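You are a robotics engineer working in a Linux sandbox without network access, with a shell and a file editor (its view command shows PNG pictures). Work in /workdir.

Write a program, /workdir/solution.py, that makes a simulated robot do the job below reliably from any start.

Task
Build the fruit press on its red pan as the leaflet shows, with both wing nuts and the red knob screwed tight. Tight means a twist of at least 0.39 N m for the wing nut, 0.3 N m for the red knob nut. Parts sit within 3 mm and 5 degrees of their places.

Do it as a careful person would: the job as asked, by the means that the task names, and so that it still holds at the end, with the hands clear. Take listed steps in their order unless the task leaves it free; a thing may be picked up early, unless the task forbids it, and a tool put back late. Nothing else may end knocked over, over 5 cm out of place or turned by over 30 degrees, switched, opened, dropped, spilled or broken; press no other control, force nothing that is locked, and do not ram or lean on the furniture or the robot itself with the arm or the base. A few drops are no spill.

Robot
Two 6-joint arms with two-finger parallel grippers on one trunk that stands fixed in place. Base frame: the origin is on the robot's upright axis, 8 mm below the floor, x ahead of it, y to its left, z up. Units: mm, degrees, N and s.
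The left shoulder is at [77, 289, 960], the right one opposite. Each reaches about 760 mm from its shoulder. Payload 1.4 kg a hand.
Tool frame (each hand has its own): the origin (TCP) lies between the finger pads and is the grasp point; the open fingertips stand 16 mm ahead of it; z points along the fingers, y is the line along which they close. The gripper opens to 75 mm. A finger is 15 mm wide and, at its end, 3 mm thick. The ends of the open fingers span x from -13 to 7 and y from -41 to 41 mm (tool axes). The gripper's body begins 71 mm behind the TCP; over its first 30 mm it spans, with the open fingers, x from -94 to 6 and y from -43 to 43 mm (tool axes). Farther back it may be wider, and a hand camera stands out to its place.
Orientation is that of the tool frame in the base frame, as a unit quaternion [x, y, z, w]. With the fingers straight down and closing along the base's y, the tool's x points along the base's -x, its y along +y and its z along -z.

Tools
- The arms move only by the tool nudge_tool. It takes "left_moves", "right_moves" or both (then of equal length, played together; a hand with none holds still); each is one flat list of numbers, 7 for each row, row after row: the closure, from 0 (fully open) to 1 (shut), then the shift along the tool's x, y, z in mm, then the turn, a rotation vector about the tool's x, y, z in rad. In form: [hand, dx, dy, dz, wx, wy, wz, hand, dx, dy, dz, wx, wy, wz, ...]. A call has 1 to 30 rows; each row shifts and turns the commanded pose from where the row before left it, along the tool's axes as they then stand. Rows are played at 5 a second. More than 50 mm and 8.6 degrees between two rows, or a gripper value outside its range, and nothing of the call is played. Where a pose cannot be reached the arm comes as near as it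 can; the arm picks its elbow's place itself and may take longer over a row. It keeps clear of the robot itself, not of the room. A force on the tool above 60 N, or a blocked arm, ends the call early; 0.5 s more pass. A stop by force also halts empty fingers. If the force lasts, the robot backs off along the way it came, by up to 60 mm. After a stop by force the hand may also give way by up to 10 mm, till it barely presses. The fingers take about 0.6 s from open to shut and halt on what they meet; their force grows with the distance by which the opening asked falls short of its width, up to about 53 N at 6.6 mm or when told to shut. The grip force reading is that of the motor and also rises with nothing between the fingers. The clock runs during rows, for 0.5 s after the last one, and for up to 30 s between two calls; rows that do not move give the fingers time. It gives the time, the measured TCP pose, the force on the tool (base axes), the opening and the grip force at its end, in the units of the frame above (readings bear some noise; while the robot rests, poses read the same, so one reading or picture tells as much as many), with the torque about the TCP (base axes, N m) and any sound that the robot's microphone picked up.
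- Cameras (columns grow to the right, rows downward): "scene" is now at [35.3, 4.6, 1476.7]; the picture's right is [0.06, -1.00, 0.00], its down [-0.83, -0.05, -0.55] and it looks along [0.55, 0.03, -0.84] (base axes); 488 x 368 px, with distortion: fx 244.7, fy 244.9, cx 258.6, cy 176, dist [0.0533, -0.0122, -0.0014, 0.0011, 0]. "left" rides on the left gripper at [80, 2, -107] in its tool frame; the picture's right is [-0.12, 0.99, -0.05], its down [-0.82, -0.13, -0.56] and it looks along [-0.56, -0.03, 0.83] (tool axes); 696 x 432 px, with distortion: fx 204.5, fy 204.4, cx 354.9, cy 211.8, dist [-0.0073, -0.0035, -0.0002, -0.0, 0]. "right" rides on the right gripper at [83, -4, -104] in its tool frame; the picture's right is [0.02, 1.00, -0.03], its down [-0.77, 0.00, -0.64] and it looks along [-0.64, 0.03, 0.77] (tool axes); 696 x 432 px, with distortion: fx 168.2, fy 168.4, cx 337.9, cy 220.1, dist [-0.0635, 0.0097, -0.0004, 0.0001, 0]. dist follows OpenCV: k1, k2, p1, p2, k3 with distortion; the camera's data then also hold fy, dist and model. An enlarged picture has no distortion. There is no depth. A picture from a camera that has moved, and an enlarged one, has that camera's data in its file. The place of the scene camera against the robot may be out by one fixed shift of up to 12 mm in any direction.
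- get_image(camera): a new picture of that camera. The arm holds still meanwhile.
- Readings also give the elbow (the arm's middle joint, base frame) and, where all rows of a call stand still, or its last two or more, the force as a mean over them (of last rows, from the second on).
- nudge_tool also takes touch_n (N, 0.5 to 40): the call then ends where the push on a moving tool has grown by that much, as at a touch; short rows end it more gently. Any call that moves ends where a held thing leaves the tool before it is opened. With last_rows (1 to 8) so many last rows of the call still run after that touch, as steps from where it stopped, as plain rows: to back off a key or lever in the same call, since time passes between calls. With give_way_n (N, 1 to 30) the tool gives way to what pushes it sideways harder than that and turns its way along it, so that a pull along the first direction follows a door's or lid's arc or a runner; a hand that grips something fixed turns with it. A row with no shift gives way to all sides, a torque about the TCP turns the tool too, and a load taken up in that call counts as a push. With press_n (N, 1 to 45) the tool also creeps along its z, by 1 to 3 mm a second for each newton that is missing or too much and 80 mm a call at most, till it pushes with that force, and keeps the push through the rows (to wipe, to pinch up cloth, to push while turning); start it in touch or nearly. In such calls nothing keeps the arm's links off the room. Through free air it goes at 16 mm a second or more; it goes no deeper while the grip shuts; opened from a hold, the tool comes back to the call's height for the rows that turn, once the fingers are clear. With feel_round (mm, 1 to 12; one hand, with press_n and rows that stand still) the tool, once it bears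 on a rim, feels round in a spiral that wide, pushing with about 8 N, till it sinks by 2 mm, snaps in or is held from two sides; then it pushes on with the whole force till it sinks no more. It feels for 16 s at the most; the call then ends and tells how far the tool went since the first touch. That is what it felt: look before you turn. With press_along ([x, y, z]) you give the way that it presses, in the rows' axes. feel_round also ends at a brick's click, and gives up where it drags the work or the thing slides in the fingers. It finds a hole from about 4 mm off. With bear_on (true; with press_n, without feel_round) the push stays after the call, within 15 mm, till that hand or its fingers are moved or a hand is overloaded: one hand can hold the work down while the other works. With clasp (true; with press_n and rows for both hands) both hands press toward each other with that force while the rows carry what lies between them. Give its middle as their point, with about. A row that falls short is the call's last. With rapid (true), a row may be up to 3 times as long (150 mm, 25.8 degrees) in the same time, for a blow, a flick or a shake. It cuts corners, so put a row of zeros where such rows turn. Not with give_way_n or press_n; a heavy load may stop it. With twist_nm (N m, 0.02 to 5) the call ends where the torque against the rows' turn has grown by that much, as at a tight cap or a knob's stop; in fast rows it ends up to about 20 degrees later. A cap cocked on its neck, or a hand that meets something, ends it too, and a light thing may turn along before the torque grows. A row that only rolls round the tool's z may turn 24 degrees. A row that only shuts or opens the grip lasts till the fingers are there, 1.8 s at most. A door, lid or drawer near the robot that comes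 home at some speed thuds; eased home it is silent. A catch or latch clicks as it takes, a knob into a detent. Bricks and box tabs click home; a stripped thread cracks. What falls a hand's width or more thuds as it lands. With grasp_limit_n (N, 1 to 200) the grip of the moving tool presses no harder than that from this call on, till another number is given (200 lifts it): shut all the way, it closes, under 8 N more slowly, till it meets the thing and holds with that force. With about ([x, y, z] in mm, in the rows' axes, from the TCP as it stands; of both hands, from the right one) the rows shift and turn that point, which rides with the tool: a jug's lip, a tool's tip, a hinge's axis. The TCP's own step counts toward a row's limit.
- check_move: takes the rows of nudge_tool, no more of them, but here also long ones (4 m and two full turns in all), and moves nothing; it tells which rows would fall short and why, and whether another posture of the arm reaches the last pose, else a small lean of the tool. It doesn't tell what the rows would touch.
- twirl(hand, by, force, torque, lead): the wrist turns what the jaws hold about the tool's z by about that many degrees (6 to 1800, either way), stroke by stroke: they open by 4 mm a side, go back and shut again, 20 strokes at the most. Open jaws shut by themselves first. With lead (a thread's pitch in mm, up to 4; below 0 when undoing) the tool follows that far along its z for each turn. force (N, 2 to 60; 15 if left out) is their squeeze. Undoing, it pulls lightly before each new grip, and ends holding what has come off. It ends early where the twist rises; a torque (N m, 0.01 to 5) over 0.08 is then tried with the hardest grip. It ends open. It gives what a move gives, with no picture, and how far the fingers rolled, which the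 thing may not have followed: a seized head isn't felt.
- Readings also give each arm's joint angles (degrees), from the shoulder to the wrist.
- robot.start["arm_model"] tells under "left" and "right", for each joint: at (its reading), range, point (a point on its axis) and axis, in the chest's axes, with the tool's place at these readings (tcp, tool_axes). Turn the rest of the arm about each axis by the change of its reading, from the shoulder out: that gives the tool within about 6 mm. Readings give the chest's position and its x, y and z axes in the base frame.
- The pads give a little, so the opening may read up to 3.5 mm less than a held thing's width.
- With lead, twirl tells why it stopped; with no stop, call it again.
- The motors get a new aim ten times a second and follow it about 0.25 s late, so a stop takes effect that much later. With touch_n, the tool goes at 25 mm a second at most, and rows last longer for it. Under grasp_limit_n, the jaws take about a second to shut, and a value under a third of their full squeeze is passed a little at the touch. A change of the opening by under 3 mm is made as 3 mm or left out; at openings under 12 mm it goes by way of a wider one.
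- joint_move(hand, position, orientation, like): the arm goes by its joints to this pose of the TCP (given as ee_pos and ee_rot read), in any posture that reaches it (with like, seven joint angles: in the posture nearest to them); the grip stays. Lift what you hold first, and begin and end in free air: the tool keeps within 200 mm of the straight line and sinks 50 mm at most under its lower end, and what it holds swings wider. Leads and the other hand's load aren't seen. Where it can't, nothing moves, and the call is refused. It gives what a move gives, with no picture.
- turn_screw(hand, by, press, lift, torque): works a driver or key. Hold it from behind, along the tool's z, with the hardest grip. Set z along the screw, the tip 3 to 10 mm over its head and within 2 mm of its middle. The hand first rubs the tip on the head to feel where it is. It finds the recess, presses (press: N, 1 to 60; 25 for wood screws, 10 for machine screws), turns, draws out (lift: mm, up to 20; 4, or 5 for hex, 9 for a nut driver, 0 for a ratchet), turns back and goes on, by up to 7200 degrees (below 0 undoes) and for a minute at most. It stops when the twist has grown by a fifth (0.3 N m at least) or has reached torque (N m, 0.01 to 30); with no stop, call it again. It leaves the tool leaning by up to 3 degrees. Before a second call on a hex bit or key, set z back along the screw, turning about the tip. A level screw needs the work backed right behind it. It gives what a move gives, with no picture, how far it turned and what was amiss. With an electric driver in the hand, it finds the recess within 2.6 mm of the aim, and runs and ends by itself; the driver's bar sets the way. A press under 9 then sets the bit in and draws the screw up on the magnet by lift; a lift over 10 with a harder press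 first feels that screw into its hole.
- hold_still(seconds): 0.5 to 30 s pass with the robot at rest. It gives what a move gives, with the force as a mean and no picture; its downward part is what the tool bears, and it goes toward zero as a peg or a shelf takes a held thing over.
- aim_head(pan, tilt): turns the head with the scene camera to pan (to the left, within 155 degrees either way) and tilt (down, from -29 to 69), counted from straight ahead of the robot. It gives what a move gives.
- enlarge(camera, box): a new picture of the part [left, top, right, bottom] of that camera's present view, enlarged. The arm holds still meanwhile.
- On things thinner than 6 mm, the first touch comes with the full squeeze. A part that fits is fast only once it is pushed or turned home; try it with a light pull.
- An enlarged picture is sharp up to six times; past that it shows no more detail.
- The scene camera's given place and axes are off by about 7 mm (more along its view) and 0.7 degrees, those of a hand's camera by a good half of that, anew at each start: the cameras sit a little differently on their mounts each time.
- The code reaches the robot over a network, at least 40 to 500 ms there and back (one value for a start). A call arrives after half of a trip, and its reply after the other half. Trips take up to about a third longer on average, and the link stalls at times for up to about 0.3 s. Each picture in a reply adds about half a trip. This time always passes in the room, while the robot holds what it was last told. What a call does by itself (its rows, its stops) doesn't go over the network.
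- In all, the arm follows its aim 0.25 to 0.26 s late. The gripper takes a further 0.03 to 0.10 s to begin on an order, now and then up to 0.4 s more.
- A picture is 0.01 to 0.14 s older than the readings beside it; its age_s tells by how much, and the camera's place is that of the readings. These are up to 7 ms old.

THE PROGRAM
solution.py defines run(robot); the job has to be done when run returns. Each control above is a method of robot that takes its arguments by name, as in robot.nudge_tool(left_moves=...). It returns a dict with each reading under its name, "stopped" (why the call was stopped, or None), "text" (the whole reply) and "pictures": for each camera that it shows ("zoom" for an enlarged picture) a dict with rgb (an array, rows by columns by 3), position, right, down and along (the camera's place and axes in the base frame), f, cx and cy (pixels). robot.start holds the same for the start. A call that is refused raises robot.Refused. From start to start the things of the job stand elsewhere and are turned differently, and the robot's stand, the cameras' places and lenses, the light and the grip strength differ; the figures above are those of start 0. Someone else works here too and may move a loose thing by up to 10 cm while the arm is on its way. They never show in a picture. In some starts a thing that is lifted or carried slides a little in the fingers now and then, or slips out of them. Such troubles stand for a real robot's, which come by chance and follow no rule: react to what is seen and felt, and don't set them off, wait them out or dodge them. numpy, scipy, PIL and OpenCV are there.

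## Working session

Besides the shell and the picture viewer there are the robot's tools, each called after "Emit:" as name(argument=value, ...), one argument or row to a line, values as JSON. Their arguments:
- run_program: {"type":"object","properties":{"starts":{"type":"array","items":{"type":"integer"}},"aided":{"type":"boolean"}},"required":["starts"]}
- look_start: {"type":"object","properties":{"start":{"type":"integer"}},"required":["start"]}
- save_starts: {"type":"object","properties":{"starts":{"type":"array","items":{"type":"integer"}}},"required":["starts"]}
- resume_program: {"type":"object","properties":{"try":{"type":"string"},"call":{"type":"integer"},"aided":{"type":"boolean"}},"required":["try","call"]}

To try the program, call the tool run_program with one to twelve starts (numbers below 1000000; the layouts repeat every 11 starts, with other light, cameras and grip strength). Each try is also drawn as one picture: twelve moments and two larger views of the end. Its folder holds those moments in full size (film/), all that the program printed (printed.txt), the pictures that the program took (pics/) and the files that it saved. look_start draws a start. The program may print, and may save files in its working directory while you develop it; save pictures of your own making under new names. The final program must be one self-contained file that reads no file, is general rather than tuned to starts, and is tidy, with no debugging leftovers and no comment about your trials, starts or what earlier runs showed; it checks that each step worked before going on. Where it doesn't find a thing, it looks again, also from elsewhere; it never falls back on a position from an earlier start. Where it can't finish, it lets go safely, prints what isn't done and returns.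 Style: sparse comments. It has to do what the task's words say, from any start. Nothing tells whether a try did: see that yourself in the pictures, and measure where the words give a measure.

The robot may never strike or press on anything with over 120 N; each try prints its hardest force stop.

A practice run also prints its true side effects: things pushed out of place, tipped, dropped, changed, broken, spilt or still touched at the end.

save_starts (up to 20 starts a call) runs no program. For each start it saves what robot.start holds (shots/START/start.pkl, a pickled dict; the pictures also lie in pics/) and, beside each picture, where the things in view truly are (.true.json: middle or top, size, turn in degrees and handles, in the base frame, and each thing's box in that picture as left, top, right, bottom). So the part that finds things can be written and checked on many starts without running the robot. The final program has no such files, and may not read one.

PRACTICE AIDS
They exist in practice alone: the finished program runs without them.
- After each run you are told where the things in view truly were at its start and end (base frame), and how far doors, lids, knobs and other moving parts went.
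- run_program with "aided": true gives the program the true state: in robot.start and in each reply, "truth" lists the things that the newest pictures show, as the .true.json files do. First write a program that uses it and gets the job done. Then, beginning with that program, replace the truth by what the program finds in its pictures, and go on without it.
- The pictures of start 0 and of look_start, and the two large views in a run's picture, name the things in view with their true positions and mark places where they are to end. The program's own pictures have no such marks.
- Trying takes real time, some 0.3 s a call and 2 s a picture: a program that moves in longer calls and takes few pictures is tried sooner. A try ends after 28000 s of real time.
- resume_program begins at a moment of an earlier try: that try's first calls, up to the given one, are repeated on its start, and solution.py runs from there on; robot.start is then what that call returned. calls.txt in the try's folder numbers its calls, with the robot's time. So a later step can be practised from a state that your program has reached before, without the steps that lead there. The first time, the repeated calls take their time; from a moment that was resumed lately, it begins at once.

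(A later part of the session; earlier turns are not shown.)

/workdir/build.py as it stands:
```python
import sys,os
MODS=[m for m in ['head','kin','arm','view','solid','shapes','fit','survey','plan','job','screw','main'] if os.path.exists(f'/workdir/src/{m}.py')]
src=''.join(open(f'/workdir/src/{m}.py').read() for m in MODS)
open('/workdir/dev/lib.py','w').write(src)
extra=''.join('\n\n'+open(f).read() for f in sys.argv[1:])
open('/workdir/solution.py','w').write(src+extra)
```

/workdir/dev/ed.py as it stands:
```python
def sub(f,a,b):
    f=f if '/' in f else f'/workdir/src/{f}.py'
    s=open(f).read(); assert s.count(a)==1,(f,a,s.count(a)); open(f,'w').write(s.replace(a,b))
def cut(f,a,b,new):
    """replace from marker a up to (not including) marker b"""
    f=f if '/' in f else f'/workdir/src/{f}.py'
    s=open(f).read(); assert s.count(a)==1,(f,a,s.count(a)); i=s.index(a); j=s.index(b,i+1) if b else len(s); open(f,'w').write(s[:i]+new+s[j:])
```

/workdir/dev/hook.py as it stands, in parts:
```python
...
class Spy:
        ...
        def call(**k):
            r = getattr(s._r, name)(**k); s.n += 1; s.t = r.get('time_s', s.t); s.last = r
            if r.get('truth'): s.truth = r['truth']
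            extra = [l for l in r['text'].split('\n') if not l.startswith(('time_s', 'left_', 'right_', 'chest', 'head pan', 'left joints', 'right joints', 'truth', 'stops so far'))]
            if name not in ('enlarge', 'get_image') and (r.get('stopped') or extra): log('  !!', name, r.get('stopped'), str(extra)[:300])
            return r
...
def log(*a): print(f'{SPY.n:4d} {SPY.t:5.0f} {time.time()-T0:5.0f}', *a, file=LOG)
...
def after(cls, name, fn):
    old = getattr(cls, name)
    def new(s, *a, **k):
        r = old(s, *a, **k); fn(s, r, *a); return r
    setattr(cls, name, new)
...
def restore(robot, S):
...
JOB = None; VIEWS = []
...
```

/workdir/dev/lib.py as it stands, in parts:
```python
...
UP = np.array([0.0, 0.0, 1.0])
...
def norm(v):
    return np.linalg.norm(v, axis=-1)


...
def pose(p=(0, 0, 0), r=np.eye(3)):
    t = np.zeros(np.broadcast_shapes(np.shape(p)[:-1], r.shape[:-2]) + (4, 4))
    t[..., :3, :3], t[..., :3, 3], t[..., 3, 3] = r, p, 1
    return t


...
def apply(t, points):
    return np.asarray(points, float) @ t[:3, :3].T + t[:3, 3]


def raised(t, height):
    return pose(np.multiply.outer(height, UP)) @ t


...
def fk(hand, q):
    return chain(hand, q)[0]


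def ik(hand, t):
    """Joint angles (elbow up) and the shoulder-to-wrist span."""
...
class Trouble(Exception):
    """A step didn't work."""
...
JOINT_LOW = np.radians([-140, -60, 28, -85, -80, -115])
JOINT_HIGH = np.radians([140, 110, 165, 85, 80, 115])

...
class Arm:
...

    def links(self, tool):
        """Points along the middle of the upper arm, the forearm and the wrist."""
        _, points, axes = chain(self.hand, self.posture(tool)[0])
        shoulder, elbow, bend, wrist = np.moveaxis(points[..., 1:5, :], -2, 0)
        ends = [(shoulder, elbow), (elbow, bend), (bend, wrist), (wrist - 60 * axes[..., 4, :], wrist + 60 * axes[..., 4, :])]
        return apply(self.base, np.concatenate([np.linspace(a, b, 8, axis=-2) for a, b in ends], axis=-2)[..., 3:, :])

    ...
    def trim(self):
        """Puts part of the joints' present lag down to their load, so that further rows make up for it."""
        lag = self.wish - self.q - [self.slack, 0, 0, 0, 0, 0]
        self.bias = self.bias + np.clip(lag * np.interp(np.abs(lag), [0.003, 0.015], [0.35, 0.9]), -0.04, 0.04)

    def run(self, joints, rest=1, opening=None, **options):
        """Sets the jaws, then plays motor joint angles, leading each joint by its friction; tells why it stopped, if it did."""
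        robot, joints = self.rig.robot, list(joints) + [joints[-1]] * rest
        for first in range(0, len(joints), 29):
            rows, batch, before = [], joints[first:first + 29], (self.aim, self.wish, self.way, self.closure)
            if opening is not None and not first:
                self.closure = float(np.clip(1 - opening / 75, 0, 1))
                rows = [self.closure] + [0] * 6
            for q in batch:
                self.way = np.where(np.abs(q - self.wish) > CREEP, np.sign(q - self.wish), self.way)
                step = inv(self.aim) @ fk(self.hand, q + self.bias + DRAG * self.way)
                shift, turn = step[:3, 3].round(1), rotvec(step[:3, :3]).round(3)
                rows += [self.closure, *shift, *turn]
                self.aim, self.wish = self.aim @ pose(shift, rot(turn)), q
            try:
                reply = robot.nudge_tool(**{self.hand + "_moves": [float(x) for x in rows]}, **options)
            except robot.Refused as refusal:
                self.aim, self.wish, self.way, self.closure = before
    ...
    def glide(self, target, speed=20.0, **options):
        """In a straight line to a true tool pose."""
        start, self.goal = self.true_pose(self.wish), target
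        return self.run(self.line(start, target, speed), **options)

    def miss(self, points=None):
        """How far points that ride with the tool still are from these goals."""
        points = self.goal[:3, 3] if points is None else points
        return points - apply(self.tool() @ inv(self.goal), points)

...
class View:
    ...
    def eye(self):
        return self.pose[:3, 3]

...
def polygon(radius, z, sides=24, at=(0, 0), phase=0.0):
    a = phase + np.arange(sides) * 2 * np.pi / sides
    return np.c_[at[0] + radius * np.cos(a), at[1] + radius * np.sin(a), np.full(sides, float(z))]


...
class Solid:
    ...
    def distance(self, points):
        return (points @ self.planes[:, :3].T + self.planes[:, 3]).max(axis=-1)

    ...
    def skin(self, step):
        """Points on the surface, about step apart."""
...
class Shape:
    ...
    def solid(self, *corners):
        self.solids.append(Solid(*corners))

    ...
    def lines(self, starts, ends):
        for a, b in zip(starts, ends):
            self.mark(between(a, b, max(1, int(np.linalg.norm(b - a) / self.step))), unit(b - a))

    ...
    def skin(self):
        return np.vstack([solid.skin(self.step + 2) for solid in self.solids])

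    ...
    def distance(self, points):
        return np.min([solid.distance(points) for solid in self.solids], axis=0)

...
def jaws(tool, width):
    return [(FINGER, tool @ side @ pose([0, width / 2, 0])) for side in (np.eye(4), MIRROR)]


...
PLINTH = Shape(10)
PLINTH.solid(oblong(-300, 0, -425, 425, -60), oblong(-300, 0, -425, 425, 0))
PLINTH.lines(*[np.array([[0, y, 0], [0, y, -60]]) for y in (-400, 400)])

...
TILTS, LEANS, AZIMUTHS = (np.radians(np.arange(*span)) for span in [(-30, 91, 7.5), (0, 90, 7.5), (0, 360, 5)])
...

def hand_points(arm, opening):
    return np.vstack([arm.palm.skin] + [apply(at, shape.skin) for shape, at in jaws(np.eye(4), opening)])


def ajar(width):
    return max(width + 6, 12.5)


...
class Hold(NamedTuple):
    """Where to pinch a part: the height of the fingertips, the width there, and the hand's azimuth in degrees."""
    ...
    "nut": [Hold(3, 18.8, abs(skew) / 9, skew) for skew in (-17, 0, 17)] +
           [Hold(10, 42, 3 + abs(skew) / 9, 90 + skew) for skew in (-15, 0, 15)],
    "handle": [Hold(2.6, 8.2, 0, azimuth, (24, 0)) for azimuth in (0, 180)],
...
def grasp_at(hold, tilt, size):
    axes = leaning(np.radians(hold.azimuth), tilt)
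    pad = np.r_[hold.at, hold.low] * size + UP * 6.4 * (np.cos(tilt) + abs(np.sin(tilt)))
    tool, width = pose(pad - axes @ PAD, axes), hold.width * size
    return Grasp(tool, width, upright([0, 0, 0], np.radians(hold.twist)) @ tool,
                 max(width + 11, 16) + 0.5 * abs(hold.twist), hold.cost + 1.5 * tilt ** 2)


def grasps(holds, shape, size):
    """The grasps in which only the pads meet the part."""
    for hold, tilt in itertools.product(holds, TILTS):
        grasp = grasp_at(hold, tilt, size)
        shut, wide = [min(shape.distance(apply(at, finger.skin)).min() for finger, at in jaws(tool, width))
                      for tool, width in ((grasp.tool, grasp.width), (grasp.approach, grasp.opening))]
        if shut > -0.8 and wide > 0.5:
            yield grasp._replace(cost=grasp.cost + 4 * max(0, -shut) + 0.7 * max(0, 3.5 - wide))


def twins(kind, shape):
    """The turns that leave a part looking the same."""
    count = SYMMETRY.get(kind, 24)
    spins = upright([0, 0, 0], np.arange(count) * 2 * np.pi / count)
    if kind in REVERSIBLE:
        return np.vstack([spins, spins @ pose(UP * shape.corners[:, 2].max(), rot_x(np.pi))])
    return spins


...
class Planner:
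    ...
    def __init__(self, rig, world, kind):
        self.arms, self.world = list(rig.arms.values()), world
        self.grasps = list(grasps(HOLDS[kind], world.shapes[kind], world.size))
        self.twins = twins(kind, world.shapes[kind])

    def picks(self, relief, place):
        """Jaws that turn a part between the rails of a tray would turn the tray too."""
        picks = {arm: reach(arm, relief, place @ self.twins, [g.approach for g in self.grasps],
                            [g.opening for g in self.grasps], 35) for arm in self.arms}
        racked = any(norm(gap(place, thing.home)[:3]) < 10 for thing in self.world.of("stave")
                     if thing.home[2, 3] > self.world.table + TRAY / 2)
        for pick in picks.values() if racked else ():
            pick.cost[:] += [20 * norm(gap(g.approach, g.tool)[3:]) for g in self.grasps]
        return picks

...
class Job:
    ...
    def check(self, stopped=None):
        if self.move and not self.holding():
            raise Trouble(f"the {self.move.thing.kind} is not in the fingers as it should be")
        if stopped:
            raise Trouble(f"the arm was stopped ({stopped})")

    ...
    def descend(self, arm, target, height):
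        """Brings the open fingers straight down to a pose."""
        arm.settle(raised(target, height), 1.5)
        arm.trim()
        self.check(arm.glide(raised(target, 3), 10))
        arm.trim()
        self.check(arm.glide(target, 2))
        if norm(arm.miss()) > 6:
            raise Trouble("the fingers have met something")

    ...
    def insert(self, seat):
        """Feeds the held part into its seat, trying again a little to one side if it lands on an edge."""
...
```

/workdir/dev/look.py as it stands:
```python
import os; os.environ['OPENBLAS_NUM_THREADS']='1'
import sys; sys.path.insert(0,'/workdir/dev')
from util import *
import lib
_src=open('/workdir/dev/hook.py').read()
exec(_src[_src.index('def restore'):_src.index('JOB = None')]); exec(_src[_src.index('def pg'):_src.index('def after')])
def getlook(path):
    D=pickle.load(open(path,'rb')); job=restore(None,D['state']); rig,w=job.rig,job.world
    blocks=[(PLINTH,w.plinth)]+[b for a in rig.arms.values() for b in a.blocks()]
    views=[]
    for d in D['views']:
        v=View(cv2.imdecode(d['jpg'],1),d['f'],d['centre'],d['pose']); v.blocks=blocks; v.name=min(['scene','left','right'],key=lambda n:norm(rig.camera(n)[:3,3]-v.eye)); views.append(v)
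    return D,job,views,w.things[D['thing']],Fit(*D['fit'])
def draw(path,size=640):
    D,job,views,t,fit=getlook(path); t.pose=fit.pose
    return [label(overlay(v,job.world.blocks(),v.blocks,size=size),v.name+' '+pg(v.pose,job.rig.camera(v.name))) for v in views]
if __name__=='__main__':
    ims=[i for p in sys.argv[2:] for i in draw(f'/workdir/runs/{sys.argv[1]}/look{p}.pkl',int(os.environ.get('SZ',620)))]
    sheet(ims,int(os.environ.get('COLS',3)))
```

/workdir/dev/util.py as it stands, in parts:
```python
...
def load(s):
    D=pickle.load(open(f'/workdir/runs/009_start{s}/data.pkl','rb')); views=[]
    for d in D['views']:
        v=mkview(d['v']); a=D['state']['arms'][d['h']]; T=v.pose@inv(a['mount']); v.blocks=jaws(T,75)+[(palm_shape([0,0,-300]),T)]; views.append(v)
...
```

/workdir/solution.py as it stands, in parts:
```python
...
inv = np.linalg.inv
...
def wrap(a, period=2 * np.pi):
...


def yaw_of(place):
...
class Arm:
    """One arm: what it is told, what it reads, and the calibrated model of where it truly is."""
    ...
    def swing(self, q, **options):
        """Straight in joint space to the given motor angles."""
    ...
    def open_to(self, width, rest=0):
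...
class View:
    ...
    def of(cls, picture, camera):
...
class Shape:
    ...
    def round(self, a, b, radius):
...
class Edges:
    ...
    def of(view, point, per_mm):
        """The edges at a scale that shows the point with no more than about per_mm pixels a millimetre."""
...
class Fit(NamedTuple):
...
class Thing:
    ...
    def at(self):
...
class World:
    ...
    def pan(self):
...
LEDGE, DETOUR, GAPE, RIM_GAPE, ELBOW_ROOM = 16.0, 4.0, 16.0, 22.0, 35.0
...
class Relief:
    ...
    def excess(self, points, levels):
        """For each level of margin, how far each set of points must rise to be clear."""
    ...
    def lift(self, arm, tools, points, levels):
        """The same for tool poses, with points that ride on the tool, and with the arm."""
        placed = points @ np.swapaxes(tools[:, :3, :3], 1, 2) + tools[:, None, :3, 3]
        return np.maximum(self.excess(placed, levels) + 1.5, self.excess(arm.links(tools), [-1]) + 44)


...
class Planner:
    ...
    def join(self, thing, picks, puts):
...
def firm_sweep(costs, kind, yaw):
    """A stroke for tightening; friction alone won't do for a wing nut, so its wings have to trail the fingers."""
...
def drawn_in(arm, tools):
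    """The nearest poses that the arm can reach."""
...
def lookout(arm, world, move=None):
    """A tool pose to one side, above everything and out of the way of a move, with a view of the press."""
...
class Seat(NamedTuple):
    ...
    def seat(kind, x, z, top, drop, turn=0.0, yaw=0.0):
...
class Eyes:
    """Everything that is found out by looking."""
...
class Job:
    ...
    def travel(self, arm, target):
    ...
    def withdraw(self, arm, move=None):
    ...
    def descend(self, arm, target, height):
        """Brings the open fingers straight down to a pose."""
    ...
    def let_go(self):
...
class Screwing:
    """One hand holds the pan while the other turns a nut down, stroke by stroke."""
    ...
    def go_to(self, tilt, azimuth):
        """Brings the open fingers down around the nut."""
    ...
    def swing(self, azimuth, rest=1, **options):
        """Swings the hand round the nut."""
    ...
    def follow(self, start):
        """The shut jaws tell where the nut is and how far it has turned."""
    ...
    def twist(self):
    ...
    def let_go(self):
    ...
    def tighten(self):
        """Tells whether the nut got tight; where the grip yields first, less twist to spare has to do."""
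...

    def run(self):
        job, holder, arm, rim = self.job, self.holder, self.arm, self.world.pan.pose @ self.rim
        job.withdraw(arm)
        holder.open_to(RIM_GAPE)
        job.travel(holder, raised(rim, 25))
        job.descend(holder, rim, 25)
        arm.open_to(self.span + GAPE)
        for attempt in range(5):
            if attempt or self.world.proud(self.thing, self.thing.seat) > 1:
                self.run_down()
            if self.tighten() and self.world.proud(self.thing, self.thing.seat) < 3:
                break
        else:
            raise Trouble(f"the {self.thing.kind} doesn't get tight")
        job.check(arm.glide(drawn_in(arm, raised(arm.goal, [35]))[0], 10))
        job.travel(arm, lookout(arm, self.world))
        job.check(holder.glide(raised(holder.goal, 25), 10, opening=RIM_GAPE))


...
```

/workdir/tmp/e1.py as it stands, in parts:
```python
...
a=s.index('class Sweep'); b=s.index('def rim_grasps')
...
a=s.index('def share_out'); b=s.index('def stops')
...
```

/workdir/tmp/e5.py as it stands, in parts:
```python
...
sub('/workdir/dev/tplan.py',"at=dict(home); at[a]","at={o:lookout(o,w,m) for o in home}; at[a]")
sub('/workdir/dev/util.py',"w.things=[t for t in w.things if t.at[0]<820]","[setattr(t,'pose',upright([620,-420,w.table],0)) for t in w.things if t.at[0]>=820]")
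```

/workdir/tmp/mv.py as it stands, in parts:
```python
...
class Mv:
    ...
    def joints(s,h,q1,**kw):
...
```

```bash
cd /workdir && python3 - <<'EOF'
import sys; sys.path.insert(0,'dev')
from ed import *
sub('survey','''PLINTH.lines(''','''PLINTH.solid(*[polygon(56, z, 12, (-100, -300)) for z in (0, 70)])
PLINTH.solid(*[polygon(56, z, 12, (-100, 300)) for z in (0, 70)])
PLINTH.lines(''')
sub('plan','''           [Hold(10, 42, 3 + abs(skew) / 9, 90 + skew) for skew in (-15, 0, 15)],''','''           [Hold(3, 18.8, 4 + twist / 8, 19 * way, twist=twist * way) for twist in (12, 24, 36) for way in (-1, 1)] +
           [Hold(10, 42, 3 + (skew / 10) ** 2, 90 + skew) for skew in (-24, -12, 0, 12, 24)],''')
cut('plan','def grasps(','def twins','''def grasps(holds, shape, size, palm):
    """The grasps in which only the pads meet the part."""
    for hold, tilt in itertools.product(holds, TILTS):
        grasp = grasp_at(hold, tilt, size)
        shut, wide = [min(shape.distance(apply(at, finger.skin)).min() for finger, at in jaws(tool, width))
                      for tool, width in ((grasp.tool, grasp.width), (grasp.approach, grasp.opening))]
        if shut > -0.8 and wide > 0.5 and shape.distance(apply(grasp.tool, palm.skin)).min() > 5:
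            yield grasp._replace(cost=grasp.cost + 4 * max(0, -shut) + 0.7 * max(0, 3.5 - wide))


''')
sub('plan','world.shapes[kind], world.size))','world.shapes[kind], world.size, self.arms[0].palm))')
cut('plan','def hand_points','def ajar','')
import re
for f in 'plan','job':
    s=open(f'src/{f}.py').read(); s=re.sub(r'hand_points\(arm, ','arm.skin(',s); open(f'src/{f}.py','w').write(s)
sub('arm','''    def links(self, tool):''','''    def skin(self, opening):
        """Points all over the hand."""
        return np.vstack([self.palm.skin] + [apply(at, shape.skin) for shape, at in jaws(np.eye(4), opening)])

    def spared(self, q):
        """The nearest motor angles that keep the hand as far from the robot's stand as the robot demands."""
        tool = fk(self.hand, q + self.bias)
        if tool[0, 3] > 350:
            return q
        x, y, z = apply(tool, self.skin(self.width)).T
        inside = (x < STAND_FRONT) & (np.abs(y) < 440) & (z > STAND_TOP - 80) & (z < STAND_TOP)
        out, up = STAND_FRONT - x[inside].min(initial=STAND_FRONT), STAND_TOP - z[inside].min(initial=STAND_TOP)
        return ik(self.hand, pose([out, 0, 0] if out < up else up * UP) @ tool)[0] - self.bias if out else q

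    def links(self, tool):''')
sub('arm','''            for q in batch:
''','''            for q in map(self.spared, batch):
''')
sub('arm','''JOINT_HIGH = np.radians([140, 110, 165, 85, 80, 115])''','''JOINT_HIGH = np.radians([140, 110, 168, 85, 80, 115])
STAND_FRONT, STAND_TOP = 166.0, 861.0''')
cut('job','''        arm.trim()
        self.check(arm.glide(raised(target, 3), 10))''','    def pick','''        free = arm.force
        arm.trim()
        self.check(arm.glide(raised(target, 3), 10))
        for _ in range(3):
            arm.trim()
            self.check(arm.glide(target, 2))
            if norm(arm.miss()) < 2.5 or norm(arm.force - free) > 7:
                break
        if norm(arm.miss()) > 6:
            raise Trouble("the fingers have met something")

''')
s=open('dev/util.py').read(); open('dev/util.py','w').write(s+"def hand_points(a,o): return a.skin(o)\n")
EOF
python3 build.py && grep -n "hand_points" src/*.py; python3 tmp/d3.py | head -24; (python3 dev/tplan.py 1 > tmp/o4a.txt 2>&1 &  python3 dev/tplan.py 6 > tmp/o4b.txt 2>&1; wait); cat tmp/o4a.txt tmp/o4b.txt
```

```text
nominal [146.5 -25.6 956.7]
knob [ 176.8 -138.3  749. ] 0.21847208272701885
handle [ 176.6 -550.1  747.8] 22.106197545902724
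nut [ 172.1 -235.4  747.5] 55.16269196538414
left [] 14
right [(122, 2.3), (223, 5.0), (224, 5.2)] 165
left
 -30   .   .  0L   .   .   .   .   .   .   .   .  0L   .   .   .   .   .   .   .   .   .   .   .   . 
 -15   .   .  0    .   .   .   .   .   .   .   .  0L   .   .   .   .   .   .   .   .   .   .   .   . 
   0   .   .   .   .   .   .   .   .   .   .   .  0L   .   .   .   .   .   .   .   .   .   .   .   . 
  15   .   .   .   .   .   .   .   .   .   .   .   .   .   .   .   .   .  0   0   0   0   0    .   . 
  30   .   .   .   .   .   .   .   .   .   .   .   .   .   .  0   0   0   0   0   0   0   0   0L  0L 
  45  0L   .   .   .   .   .   .   .   .   .   .   .   .   .  0   0   0   0L  0L  0L  0L  0L  0L  0L 
  60   .   .   .   .   .   .   .   .   .   .   .   .   .   .  0L  0   0   0L  0L  0L  0L  0L  0L  0L 
  75   .   .   .   .   .   .   .   .   .   .   .   .   .   .  0L  0L  0L  0L  0L  0L  0L  0L  0L  0L 
right
 -30  0L  0L  0L  0L  0   0   0L  0L  0L  0L  0L   .   .   .   .   .   .   .   .  0   0   0   0   0L 
 -15  0L  0L  0L  0   0   0   0   0   0   0L   .   .   .   .   .   .   .   .   .   .  0   0   0   3  
   0  0   0   0   0   0   0   0   0L  0L   .   .   .   .   .   .   .   .   .   .   .   .  0L  0   0  
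  15   .   .   .   .   .   .   .   .   .  0L   .   .   .   .   .   .   .   .   .  0L   .   .   .   . 
  30   .   .   .   .   .   .   .   .   .   .   .   .   .   .   .   .   .   .   .   .   .  0L   .   . 
  45   .   .   .   .   .   .   .   .   .   .   .   .   .   .   .   .   .   .   .   .   .   .   .   . 
  60   .   .   .   .   .   .   .   .   .   .   .   .   .   .   .   .   .   .   .   .   .   .   .   . 
  75   .   .   .   .   .   .   .   .   .   .   .   .   .   .   .   .   .   .   .   .   .   .   .   . 
1 34s 937 rin r3 t30|sta r2 t52|sta r0 t0|sta r1 t30|sta r0 t0|sta r1 t15|sta r0 t7|sta r0 t15|sta r0 t30|lon r3 t30|lon r3 t30|hoo r2 t15 d20|pla r0 t15|sho r2 t15|sho r1 t23|bea r2 t23|nut l6 t45|nut r16 t0|han r1 t30|kno r3 t15
6 28s 869 rin r9 t23|sta r1 t7|sta r0 t8|sta r1 t38|sta r0 t0|sta r1 t15|sta r0 t30|sta r3 t45|sta r7 t38 d3|lon r4 t45 d31|lon r2 t60|hoo l3 t30 d21|pla r0 t15|sho r1 t23|sho r1 t15|bea r1 t22|nut r3 t8|nut l4 t45|han r0 t23|kno r3 t22
```

```bash
cd /workdir && python3 - <<'EOF'
import sys; sys.path.insert(0,'dev')
from ed import *
sub('plan','''        return np.maximum(self.excess(placed, levels) + 1.5, self.excess(arm.links(tools), [-1]) + 44)''','''        return np.maximum(self.excess(placed, levels) + 1.5, np.max(self.excess(arm.links(tools), [-2, -1]) + [[44], [30]], axis=0))''')
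cut('screw','    def run(self):','        for attempt in range(5)','''    def take_rim(self):
        """Puts the holding fingers astride the pan's rim, still open."""
        job, holder, rim = self.job, self.holder, self.world.pan.pose @ self.rim
        job.withdraw(self.arm)
        holder.open_to(RIM_GAPE)
        job.travel(holder, raised(rim, 25))
        job.descend(holder, rim, 25)

    def run(self):
        job, holder, arm = self.job, self.holder, self.arm
        self.take_rim()
        arm.open_to(self.span + GAPE)
''')
EOF
cat > tmp/x1.py <<'EOF'
def probe(job,t,back):
    S=Screwing(job,t); arm=S.arm; S.take_rim(); arm.open_to(S.span+GAPE); S.holder.open_to(0,1); out=[]
    if back:
        sw=firm_sweep(np.roll(S.costs[:,::-1],1,1),t.kind,-yaw_of(t.pose)); S.go_to(sw.tilt,-sw.high); arm.open_to(0,2)
        for k in range(min(9,int((sw.high-sw.low)/0.05))):
            if S.swing(S.azimuth+0.05,3): break
            out.append('%.2f'%S.twist())
        S.follow(-sw.high); S.swing(S.azimuth); S.let_go(); log('PROBE back',t.kind,sw.cost,' '.join(out)); print('back',t.kind,' '.join(out))
    y=yaw_of(inv(job.world.pan.pose)@t.pose); S.tighten(); y=np.degrees(wrap(yaw_of(inv(job.world.pan.pose)@t.pose)-y,np.pi)); log('PROBE on',t.kind,y); print('on',t.kind,round(y))
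    job.check(arm.glide(drawn_in(arm, raised(arm.goal, [35]))[0], 10)); job.travel(arm, lookout(arm, job.world)); job.check(S.holder.glide(raised(S.holder.goal, 25), 10, opening=RIM_GAPE))
def extra(job,kind):
    w=job.world
    if 450<w.pan.at[0]<520:
        if kind=='nut': probe(job,ORDER[0],w.pan.at[1]<0)
        if kind=='knob': probe(job,w.of('knob')[0],True)
ORDER=[]
after(Screwing,'run',lambda s,r:ORDER.append(s.thing))
EOF
python3 build.py dev/hook.py tmp/x1.py tmp/t13.py && python3 tmp/d3.py | sed -n '4,5p;15,19p'; cat > tmp/fake.py <<'EOF'
import sys; sys.path.insert(0,'/workdir/dev')
import os; os.chdir('/workdir/tmp'); exec(open('/workdir/solution.py').read())
S=pickle.load(open('/workdir/runs/031_start11/state627.pkl','rb'))
class R:
    start=None; Refused=KeyError
SPY=Spy(R); JOB=job=restore(SPY,S); SPY.last={'left_gripper_force':0,'right_gripper_force':0}; N=[0]
def frun(s,joints,rest=1,opening=None,**k):
    for q in joints: s.spared(q)
    s.q=s.wish=joints[-1]
    if opening is not None: s.closure=1-opening/75; s.width=max(opening,5); N[0]+=opening==0
    s.torque=UP*(0.1*max(0,N[0]-3)); s.force=0*UP
Arm.run=frun; Eyes.seated=lambda s,t,*a:Fit(job.world.pan.pose@t.seat.place,1,1,1)
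t=[t for t in job.world.of('nut') if t.seat][0]
Screwing(job,t).run(); probe(job,t,True)
EOF
python3 tmp/fake.py && grep -c . tmp/log.txt && grep "BEAR\|BORE" tmp/log.txt | cut -c1-100
```

```text
nut [ 172.1 -235.4  747.5] 55.16269196538414
left [] 14
  75   .   .   .   .   .   .   .   .   .   .   .   .   .   .  0L  0L  0L  0L  0L  0L  0L  0L  0L  0L 
right
 -30  0L  0L  0L  0L  0   0   0L  0L  0L  0L  0L   .   .   .   .   .   .   .   .  0   0   0   0   0L 
 -15  4L  0L  0L  0   0   0   0   0   0   0L   .   .   .   .   .   .   .   .   .   .  0   0   0   3  
   0  0   0   0   0   0   0   0   0L  0L   .   .   .   .   .   .   .   .   .   .   .   .  0L  0   0  
back nut 0.80 0.80 0.80 0.80 0.80 0.80 0.80 0.80 0.80
on nut 0
106
   0     0     1   BEAR yaw 83 [  6.2  45.  -10.   60. ]
   0     0     1   BORE 0.40 held 5 [0.2 0.7 0. ][-0.  -0.   0.1] [0. 0. 0.]
   0     0     1   BEAR yaw 83 [  6.2  45.  -10.   60. ]
   0     0     1   BORE 0.50 held 5 [0.2 0.7 0. ][-0.  -0.   0.1] [0. 0. 0.]
   0     0     1   BEAR yaw 83 [  6.2  45.  -10.   60. ]
   0     0     1   BORE 0.60 held 5 [0.2 0.7 0. ][-0.  -0.   0.1] [0. 0. 0.]
   0     0     2   BEAR yaw 83 [  6.2  45.  -10.   60. ]
   0     0     2   BORE 0.90 held 5 [0.2 0.7 0. ][-0.  -0.   0.1] [0. 0. 0.]
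```

Emit:
run_program(
  starts=[11,12,13,20],
  aided=true,
)

```text
start 11: the program ran to its end; ended at 1134 s after 707 calls; force stops 0; side effects: none; picture: runs/034_start11/film.png
truly, at the start (base frame, mm): press pan middle [570.0, 83.0, 839.0], turned -96.0 degrees; foot ring middle [574.0, 381.0, 762.0], turned -129.0 degrees; oak stave middle [499.0, -147.0, 800.0], turned -137.0 degrees; oak stave middle [573.0, -178.0, 800.0], turned -81.0 degrees; oak stave middle [472.0, -121.0, 800.0], turned 86.0 degrees; oak stave middle [688.0, -291.0, 795.0], turned 127.0 degrees; oak stave middle [663.0, -112.0, 795.0], turned 3.0 degrees; oak stave middle [727.0, -131.0, 795.0], turned -101.0 degrees; oak stave middle [772.0, -175.0, 795.0], turned 62.0 degrees; oak stave middle [678.0, -192.0, 795.0], turned 173.0 degrees; long sleeve middle [522.0, -255.0, 783.0], turned 155.0 degrees; short sleeve middle [468.0, -259.0, 774.0], turned -105.0 degrees; long sleeve middle [487.0, -203.0, 783.0], turned -140.0 degrees; short sleeve middle [477.0, -321.0, 774.0], turned -8.0 degrees; top hoop middle [414.0, 365.0, 762.0], turned -92.0 degrees; press plate middle [408.0, -158.0, 815.0], turned 114.0 degrees
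truly, at the end (base frame, mm): press pan middle [570.0, 83.0, 839.0], turned -96.0 degrees; foot ring middle [579.0, 82.0, 773.0], turned -96.0 degrees; oak stave middle [615.0, 38.0, 815.0], turned -141.0 degrees; oak stave middle [620.0, 115.0, 815.0], turned -50.0 degrees; oak stave middle [631.0, 76.0, 815.0], turned 83.0 degrees; oak stave middle [528.0, 88.0, 815.0], turned 84.0 degrees; oak stave middle [573.0, 31.0, 815.0], turned -7.0 degrees; oak stave middle [539.0, 50.0, 815.0], turned -51.0 degrees; oak stave middle [546.0, 123.0, 815.0], turned 39.0 degrees; oak stave middle [585.0, 134.0, 815.0], turned 173.0 degrees; long sleeve middle [588.0, 170.0, 807.0], turned -73.0 degrees; short sleeve middle [468.0, -259.0, 774.0], turned -105.0 degrees; long sleeve middle [568.0, -7.0, 807.0], turned -34.0 degrees; short sleeve middle [477.0, -321.0, 774.0], turned -8.0 degrees; top hoop middle [579.0, 82.0, 865.0], turned -96.0 degrees; press plate middle [408.0, -158.0, 815.0], turned 114.0 degrees
450 the hoop doesn't sit in its place
490 the hoop doesn't sit in its place
545 the hoop doesn't sit in its place
586 the hoop doesn't sit in its place
626 the hoop doesn't sit in its place
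666 the hoop doesn't sit in its place
704 the hoop doesn't sit in its place
FAILED RuntimeError('too many troubles')

start 12: the program ran to its end; ended at 1159 s after 579 calls; force stops 0; side effects: fp nut is still touched; picture: runs/034_start12/film.png
truly, at the start (base frame, mm): press pan middle [388.0, -153.0, 843.0], turned -96.0 degrees; foot ring middle [273.0, 156.0, 763.0], turned 109.0 degrees; oak stave middle [315.0, -414.0, 802.0], turned 111.0 degrees; oak stave middle [347.0, -454.0, 802.0], turned 88.0 degrees; oak stave middle [375.0, -408.0, 802.0], turned -84.0 degrees; oak stave middle [473.0, -420.0, 797.0], turned 176.0 degrees; oak stave middle [505.0, -385.0, 797.0], turned -22.0 degrees; oak stave middle [489.0, -494.0, 797.0], turned -38.0 degrees; oak stave middle [561.0, -546.0, 797.0], turned 179.0 degrees; oak stave middle [399.0, -572.0, 802.0], turned 88.0 degrees; long sleeve middle [268.0, -537.0, 785.0], turned -71.0 degrees; short sleeve middle [273.0, -384.0, 776.0], turned 15.0 degrees; long sleeve middle [270.0, -469.0, 785.0], turned -151.0 degrees; short sleeve middle [283.0, -568.0, 776.0], turned -139.0 degrees; top hoop middle [433.0, 137.0, 763.0], turned -67.0 degrees; press plate middle [207.0, -411.0, 818.0], turned 163.0 degrees
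truly, at the end (base frame, mm): press pan middle [392.0, -151.0, 843.0], turned -99.0 degrees; foot ring middle [402.0, -152.0, 775.0], turned 81.0 degrees; oak stave middle [455.0, -160.0, 819.0], turned -99.0 degrees; oak stave middle [434.0, -196.0, 819.0], turned -144.0 degrees; oak stave middle [357.0, -183.0, 819.0], turned -54.0 degrees; oak stave middle [393.0, -205.0, 819.0], turned -8.0 degrees; oak stave middle [411.0, -98.0, 819.0], turned -9.0 degrees; oak stave middle [347.0, -143.0, 819.0], turned 81.0 degrees; oak stave middle [370.0, -108.0, 819.0], turned -144.0 degrees; oak stave middle [445.0, -119.0, 819.0], turned 126.0 degrees; long sleeve middle [388.0, -243.0, 809.0], turned -122.0 degrees; short sleeve middle [415.0, -62.0, 880.0], turned 7.0 degrees; long sleeve middle [415.0, -62.0, 810.0], turned -12.0 degrees; short sleeve middle [388.0, -243.0, 880.0], turned -105.0 degrees; top hoop middle [401.0, -152.0, 850.0], turned -99.0 degrees; press plate middle [401.0, -151.0, 831.0], turned 175.0 degrees
568 the arm fell short
570 the arm fell short
571 the arm touched something
572 the arm touched something
573 the arm touched something
574 the arm touched something
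576 the arm fell short
FAILED RuntimeError('too many troubles')

start 13: the program ran to its end; ended at 1959 s after 878 calls; force stops 0; side effects: none; picture: runs/034_start13/film.png
truly, at the start (base frame, mm): press pan middle [496.0, -108.0, 824.0], turned -77.0 degrees; foot ring middle [344.0, 139.0, 746.0], turned 85.0 degrees; oak stave middle [543.0, -373.0, 784.0], turned -70.0 degrees; oak stave middle [422.0, -390.0, 784.0], turned 102.0 degrees; oak stave middle [478.0, -370.0, 784.0], turned 29.0 degrees; oak stave middle [500.0, -514.0, 784.0], turned 85.0 degrees; oak stave middle [655.0, -417.0, 779.0], turned 28.0 degrees; oak stave middle [639.0, -356.0, 779.0], turned 123.0 degrees; oak stave middle [644.0, -535.0, 779.0], turned 29.0 degrees; oak stave middle [674.0, -484.0, 779.0], turned 143.0 degrees; long sleeve middle [442.0, -355.0, 768.0], turned -18.0 degrees; short sleeve middle [492.0, -421.0, 758.0], turned 5.0 degrees; long sleeve middle [431.0, -312.0, 768.0], turned 76.0 degrees; short sleeve middle [458.0, -520.0, 758.0], turned 92.0 degrees; top hoop middle [517.0, 145.0, 746.0], turned 74.0 degrees; press plate middle [365.0, -344.0, 800.0], turned -75.0 degrees
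truly, at the end (base frame, mm): press pan middle [488.0, -103.0, 824.0], turned -83.0 degrees; foot ring middle [497.0, -102.0, 758.0], turned 97.0 degrees; oak stave middle [455.0, -69.0, 800.0], turned 52.0 degrees; oak stave middle [549.0, -96.0, 800.0], turned 97.0 degrees; oak stave middle [530.0, -60.0, 800.0], turned -38.0 degrees; oak stave middle [539.0, -135.0, 800.0], turned -128.0 degrees; oak stave middle [464.0, -144.0, 800.0], turned -38.0 degrees; oak stave middle [504.0, -154.0, 800.0], turned -173.0 degrees; oak stave middle [491.0, -49.0, 800.0], turned 7.0 degrees; oak stave middle [444.0, -109.0, 800.0], turned -83.0 degrees; long sleeve middle [485.0, -13.0, 791.0], turned 15.0 degrees; short sleeve middle [485.0, -13.0, 860.0], turned 35.0 degrees; long sleeve middle [509.0, -192.0, 791.0], turned 178.0 degrees; short sleeve middle [508.0, -191.0, 860.0], turned 54.0 degrees; top hoop middle [497.0, -102.0, 830.0], turned 98.0 degrees; press plate middle [498.0, -102.0, 812.0], turned -61.0 degrees
back nut -0.41 -0.38 -0.45 -0.38 -0.38 -0.31 -0.30 -0.26 -0.24
on nut -25
back knob -0.24 -0.33 -0.38 -0.24 -0.25 -0.24 -0.18 -0.16 -0.13
on knob 0
ALL DONE 873 1951.0

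start 20: the program ran to its end; ended at 2234 s after 980 calls; force stops 0; side effects: none; picture: runs/034_start20/film.png
truly, at the start (base frame, mm): press pan middle [483.0, 151.0, 839.0], turned -87.0 degrees; foot ring middle [305.0, 425.0, 762.0], turned 98.0 degrees; oak stave middle [508.0, -241.0, 800.0], turned 72.0 degrees; oak stave middle [420.0, -255.0, 800.0], turned 10.0 degrees; oak stave middle [504.0, -174.0, 800.0], turned -66.0 degrees; oak stave middle [482.0, -278.0, 800.0], turned 93.0 degrees; oak stave middle [623.0, -73.0, 795.0], turned -163.0 degrees; oak stave middle [618.0, -262.0, 795.0], turned 84.0 degrees; oak stave middle [721.0, -65.0, 795.0], turned -24.0 degrees; oak stave middle [516.0, -300.0, 800.0], turned -82.0 degrees; long sleeve middle [445.0, -195.0, 784.0], turned -141.0 degrees; short sleeve middle [401.0, -103.0, 775.0], turned 126.0 degrees; long sleeve middle [409.0, -152.0, 784.0], turned 56.0 degrees; short sleeve middle [406.0, -292.0, 775.0], turned 53.0 degrees; top hoop middle [464.0, 441.0, 762.0], turned -49.0 degrees; press plate middle [314.0, -135.0, 815.0], turned -152.0 degrees
truly, at the end (base frame, mm): press pan middle [479.0, 150.0, 839.0], turned -90.0 degrees; foot ring middle [489.0, 150.0, 774.0], turned 90.0 degrees; oak stave middle [541.0, 150.0, 816.0], turned -90.0 degrees; oak stave middle [525.0, 113.0, 816.0], turned 45.0 degrees; oak stave middle [489.0, 98.0, 816.0], turned 0.0 degrees; oak stave middle [489.0, 202.0, 816.0], turned -180.0 degrees; oak stave middle [451.0, 113.0, 816.0], turned 135.0 degrees; oak stave middle [436.0, 149.0, 816.0], turned 90.0 degrees; oak stave middle [451.0, 187.0, 816.0], turned 45.0 degrees; oak stave middle [525.0,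 186.0, 816.0], turned 136.0 degrees; long sleeve middle [489.0, 62.0, 807.0], turned -85.0 degrees; short sleeve middle [489.0, 238.0, 875.0], turned 141.0 degrees; long sleeve middle [488.0, 238.0, 807.0], turned 100.0 degrees; short sleeve middle [488.0, 62.0, 875.0], turned 94.0 degrees; top hoop middle [487.0, 150.0, 845.0], turned -90.0 degrees; press plate middle [489.0, 149.0, 827.0], turned 162.0 degrees
637 the nut is no longer where it was
on nut -12
back knob -0.05 -0.31 -0.22 -0.30 -0.28 -0.34 -0.29 -0.28 -0.25
on knob 0
ALL DONE 975 2226.6
```

```bash
cd /workdir && for r in 13 20; do echo == $r; sed 's/\]\[/] [/' runs/034_start$r/log.txt | grep "SCREW\|BEAR\|BORE\|PROBE\|!!\|TROUBLE\|swing\|SEATED [nk]" | awk '{ if ($0 ~ /tw -?0\.0/) next; print}' | sed -E 's/^ *([0-9]+) +[0-9]+ +[0-9]+ +/\1 /; s/(swing -?[0-9]+) .* tw/\1 tw/; s/ H \[.*//; s/(BORE [0-9.-]+).*/\1/; s/!! nudge_tool stopped in (row [0-9]+).*: the ([a-z]+ [a-z]+).*/STOP \1 \2/; s/SEATED ([a-z]+) (q[0-9.]+) s[0-9.]+ \[.* +(-?[0-9.]+) *\] \[.* +(-?[0-9.]+) *\]/see \2 z\3 y\4/' | cut -c1-70 | awk '/SCREW|BEAR|PROBE/{printf "\n"} {printf "%s | ", $0}'; echo; done
```

```text
== 13
461 see q0.62 z3.5 y-0.1 | 
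461 SCREW nut right [ 22.5 -30.   60. ] | 472 see q0.69 z3.7 y-180. | 490 see q0.59 z2.2 y46.7 | 505 see q0.60 z0.5 y-133.7 | 511 STOP row 5 torque grew | 514 see q0.67 z-0.3 y33.7 | 
514 BEAR yaw 137 [ 8.9 45.  15.  85. ] | 518 see q0.61 z-0.6 y33.9 | 523 swing 76 tw 0.52 w 21.1 G 52.2 | 524 swing 72 tw 0.66 w 21.1 G 51.7 | 525 swing 74 tw 0.21 w 20.7 G 52.3 | 528 see q0.60 z-1. y3.4 | 528 BORE 0.62 | 554 see q0.63 z3.3 y-0. | 
554 SCREW nut left [ 30. -85.   5.] | 565 see q0.65 z3.5 y-179.5 | 583 see q0.67 z2.1 y82.5 | 598 see q0.70 z0.2 y-96.1 | 604 STOP row 12 torque grew | 607 see q0.64 z-1. y20.2 | 
607 BEAR yaw 122 [ 15.5  60.  250.  285. ] | 611 see q0.58 z-1.2 y19.9 | 616 swing 276 tw 0.16 w 18.7 G 52.1 | 617 swing 267 tw 0.19 w 18.7 G 51.5 | 618 swing 257 tw 0.19 w 18.7 G 52.1 | 619 swing 250 tw 0.25 w 18.7 G 51.5 | 623 see q0.55 z-2. y-5.3 | 623 BORE 0.21 | 
623 BEAR yaw 95 [ 13.   52.5 -35.   35. ] | 627 see q0.62 z-1.7 y-3.7 | 634 swing 26 tw 0.44 w 38.2 G 52.1 | 635 swing 21 tw 0.50 w 38.2 G 52.1 | 636 swing 18 tw 0.47 w 38.2 G 51.7 | 637 swing 14 tw 0.64 w 38.2 G 51.8 | 638 swing 17 tw 0.37 w 38.2 G 51.3 | 641 see q0.69 z-1.7 y157.3 | 641 BORE 0.60 | 
644 SCREW nut right [ 22.5 -35.   55. ] | 656 see q0.68 z-0.7 y2.6 | 661 swing -37 tw -0.41 w 18.3 G 52.1 | 662 swing -34 tw -0.38 w 18.3 G 52.1 | 663 swing -31 tw -0.45 w 18.3 G 52.2 | 664 swing -29 tw -0.38 w 18.3 G 51.9 | 665 swing -26 tw -0.38 w 18.3 G 51.8 | 666 swing -23 tw -0.31 w 18.3 G 52.1 | 667 swing -20 tw -0.30 w 18.3 G 52.2 | 668 swing -17 tw -0.26 w 18.3 G 51.9 | 669 swing -14 tw -0.24 w 18.3 G 52.8 | 673 see q0.59 z-1.4 y33.2 | 
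673 PROBE back nut 5.54698118636573 -0.41 -0.38 -0.45 -0.38 -0.38 -0.3 | 
673 BEAR yaw 134 [ 8.1 45.  15.  85. ] | 676 see q0.60 z-1.6 y34.3 | 681 swing 76 tw 0.58 w 20.7 G 51.9 | 682 swing 77 tw 0.39 w 20.7 G 52.1 | 685 see q0.61 z-1.5 y8.2 | 685 BORE 0.58 | 
685 PROBE on nut -25.084541143601303 | 740 see q0.54 z5.5 y-0. | 
740 SCREW knob right [ 37.5 -20.   70. ] | 751 see q0.65 z5.4 y-105. | 769 see q0.56 z3.5 y-0. | 784 see q0.50 z1.6 y0. | 799 see q0.57 z-0.2 y-0. | 803 STOP row 14 torque grew | 806 see q0.60 z-0.6 y0. | 
806 BEAR yaw 99 [ 7.4 30.  -5.  45. ] | 810 see q0.70 z-0.6 y-0. | 815 swing 36 tw 0.29 w 29.2 G 52.3 | 816 swing 30 tw 0.37 w 29.2 G 51.8 | 817 swing 26 tw 0.39 w 29.2 G 52.3 | 818 swing 23 tw 0.43 w 29.2 G 52.1 | 819 swing 19 tw 0.51 w 29.2 G 52.4 | 823 see q0.63 z-0.5 y0. | 823 BORE 0.50 | 
826 SCREW knob right [ 37.5 -20.   70. ] | 836 see q0.60 z-0.4 y-0. | 841 swing 3 tw -0.24 w 28.9 G 52.4 | 842 swing 6 tw -0.33 w 28.9 G 52.5 | 843 swing 9 tw -0.38 w 28.9 G 51.8 | 844 swing 11 tw -0.24 w 28.9 G 51.7 | 845 swing 14 tw -0.25 w 28.9 G 52.3 | 846 swing 17 tw -0.24 w 28.9 G 51.5 | 847 swing 20 tw -0.18 w 28.9 G 51.8 | 848 swing 23 tw -0.16 w 28.9 G 51.3 | 849 swing 26 tw -0.13 w 28.9 G 52.1 | 853 see q0.56 z-0.4 y0. | 
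853 PROBE back knob 7.411233516712056 -0.24 -0.33 -0.38 -0.24 -0.25 -0 | 
853 BEAR yaw 99 [ 7.4 30.  -5.  45. ] | 856 see q0.71 z-0.5 y-0. | 861 swing 36 tw 0.27 w 29.2 G 52.0 | 862 swing 30 tw 0.25 w 29.2 G 52.1 | 863 swing 23 tw 0.38 w 29.2 G 52.1 | 864 swing 20 tw 0.43 w 29.2 G 51.9 | 865 swing 16 tw 0.47 w 29.2 G 51.7 | 866 swing 13 tw 0.49 w 29.2 G 51.8 | 870 see q0.62 z-0.3 y0. | 870 BORE 0.49 | 
870 PROBE on knob -0.001574337712278125 | 
== 20
549 see q0.61 z4.5 y1.4 | 
549 SCREW nut right [ 52.5 -10.   80. ] | 558 see q0.67 z4.6 y-178. | 576 see q0.63 z2.8 y75.5 | 591 see q0.61 z0.6 y-104. | 603 swing -10 tw 0.14 w 17.4 G 59.1 | 606 see q0.66 z-1.4 y79.5 | 608 STOP row 5 torque grew | 611 see q0.69 z-1.2 y66.7 | 
611 BEAR yaw 159 [ 11.   67.5  30.  100. ] | 615 see q0.62 z-1.3 y66.7 | 621 swing 91 tw 0.29 w 36.3 G 57.5 | 622 swing 83 tw 0.35 w 36.1 G 58.2 | 623 swing 76 tw 0.37 w 36.1 G 57.2 | 624 swing 70 tw 0.49 w 36.1 G 57.3 | 625 swing 67 tw 0.48 w 36.1 G 56.9 | 626 swing 64 tw 0.61 w 36.1 G 56.9 | 627 swing 66 tw 0.38 w 35.9 G 56.3 | 630 see q0.68 z-1.2 y32.4 | 630 BORE 0.60 | 637 TROUBLE the nut is no longer where it was ['persist', '<lambda>',  | 677 see q0.64 z5. y0.5 | 
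677 SCREW nut left [ 15. -55.  35.] | 688 see q0.66 z5.1 y0.2 | 708 see q0.66 z3.6 y-147.4 | 723 see q0.66 z1.7 y32.5 | 735 STOP row 10 torque grew | 738 see q0.56 z-3.5 y-107.2 | 
738 BEAR yaw -15 [  9.2  37.5 275.  325. ] | 742 see q0.69 z-1.7 y73.9 | 747 swing 316 tw 0.13 w 18.1 G 58.9 | 748 swing 307 tw 0.16 w 18.1 G 58.5 | 749 swing 297 tw 0.28 w 18.1 G 58.6 | 750 swing 288 tw 0.51 w 18.1 G 58.3 | 751 swing 285 tw 0.61 w 18.1 G 58.9 | 755 see q0.64 z-1.4 y42. | 755 BORE 0.59 | 
758 SCREW nut right [52.5 -5.  85. ] | 
767 BEAR yaw 125 [ 6.3 52.5 20.  90. ] | 770 see q0.64 z-1.1 y32.2 | 776 swing 81 tw 1.03 w 19.5 G 59.0 | 777 swing 84 tw 0.86 w 18.4 G 58.8 | 780 see q0.71 z-1.1 y20.6 | 780 BORE 1.03 | 
780 PROBE on nut -11.77059597942682 | 833 see q0.66 z5.3 y0. | 
833 SCREW knob left [ 30. -65.  25.] | 844 see q0.71 z5. y-0. | 857 swing -65 tw 0.10 w 28.2 G 59.1 | 862 see q0.48 z3.2 y-0. | 877 see q0.49 z1.5 y-0. | 892 see q0.52 z-0.1 y-0. | 896 STOP row 15 torque grew | 899 see q0.51 z-0.2 y-0. | 
899 BEAR yaw 91 [  8.2  30.  300.  350. ] | 903 see q0.72 z-0.5 y0. | 908 swing 341 tw 0.19 w 28.3 G 58.8 | 909 swing 332 tw 0.40 w 28.3 G 58.8 | 910 swing 328 tw 0.38 w 28.2 G 59.1 | 911 swing 325 tw 0.25 w 28.3 G 59.3 | 915 see q0.63 z-0.5 y-0. | 915 BORE 0.38 | 
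915 BEAR yaw 91 [  8.2  30.  300.  350. ] | 918 see q0.70 z-0.3 y-0. | 923 swing 341 tw 0.46 w 28.3 G 59.2 | 924 swing 337 tw 0.53 w 28.3 G 58.7 | 928 see q0.60 z-0.4 y-9.9 | 928 BORE 0.50 | 
931 SCREW knob left [ 30. -65.  25.] | 941 see q0.67 z-0.4 y0. | 948 swing -54 tw -0.31 w 28.3 G 59.4 | 949 swing -51 tw -0.22 w 28.1 G 59.0 | 950 swing -49 tw -0.30 w 27.8 G 59.2 | 951 swing -46 tw -0.28 w 27.8 G 59.4 | 952 swing -43 tw -0.34 w 27.8 G 59.4 | 953 swing -40 tw -0.29 w 27.8 G 59.0 | 954 swing -37 tw -0.28 w 27.8 G 59.1 | 955 swing -34 tw -0.25 w 27.8 G 59.2 | 959 see q0.59 z-0.4 y0. | 
959 PROBE back knob 8.159313735391606 -0.05 -0.31 -0.22 -0.30 -0.28 -0 | 
959 BEAR yaw 91 [  8.2  30.  300.  350. ] | 962 see q0.70 z-0.3 y-0. | 967 swing 341 tw 0.42 w 28.3 G 58.9 | 968 swing 337 tw 0.50 w 28.3 G 58.9 | 972 see q0.59 z-0.4 y-0. | 972 BORE 0.50 | 
972 PROBE on knob -0.025999761491001774 | 
```

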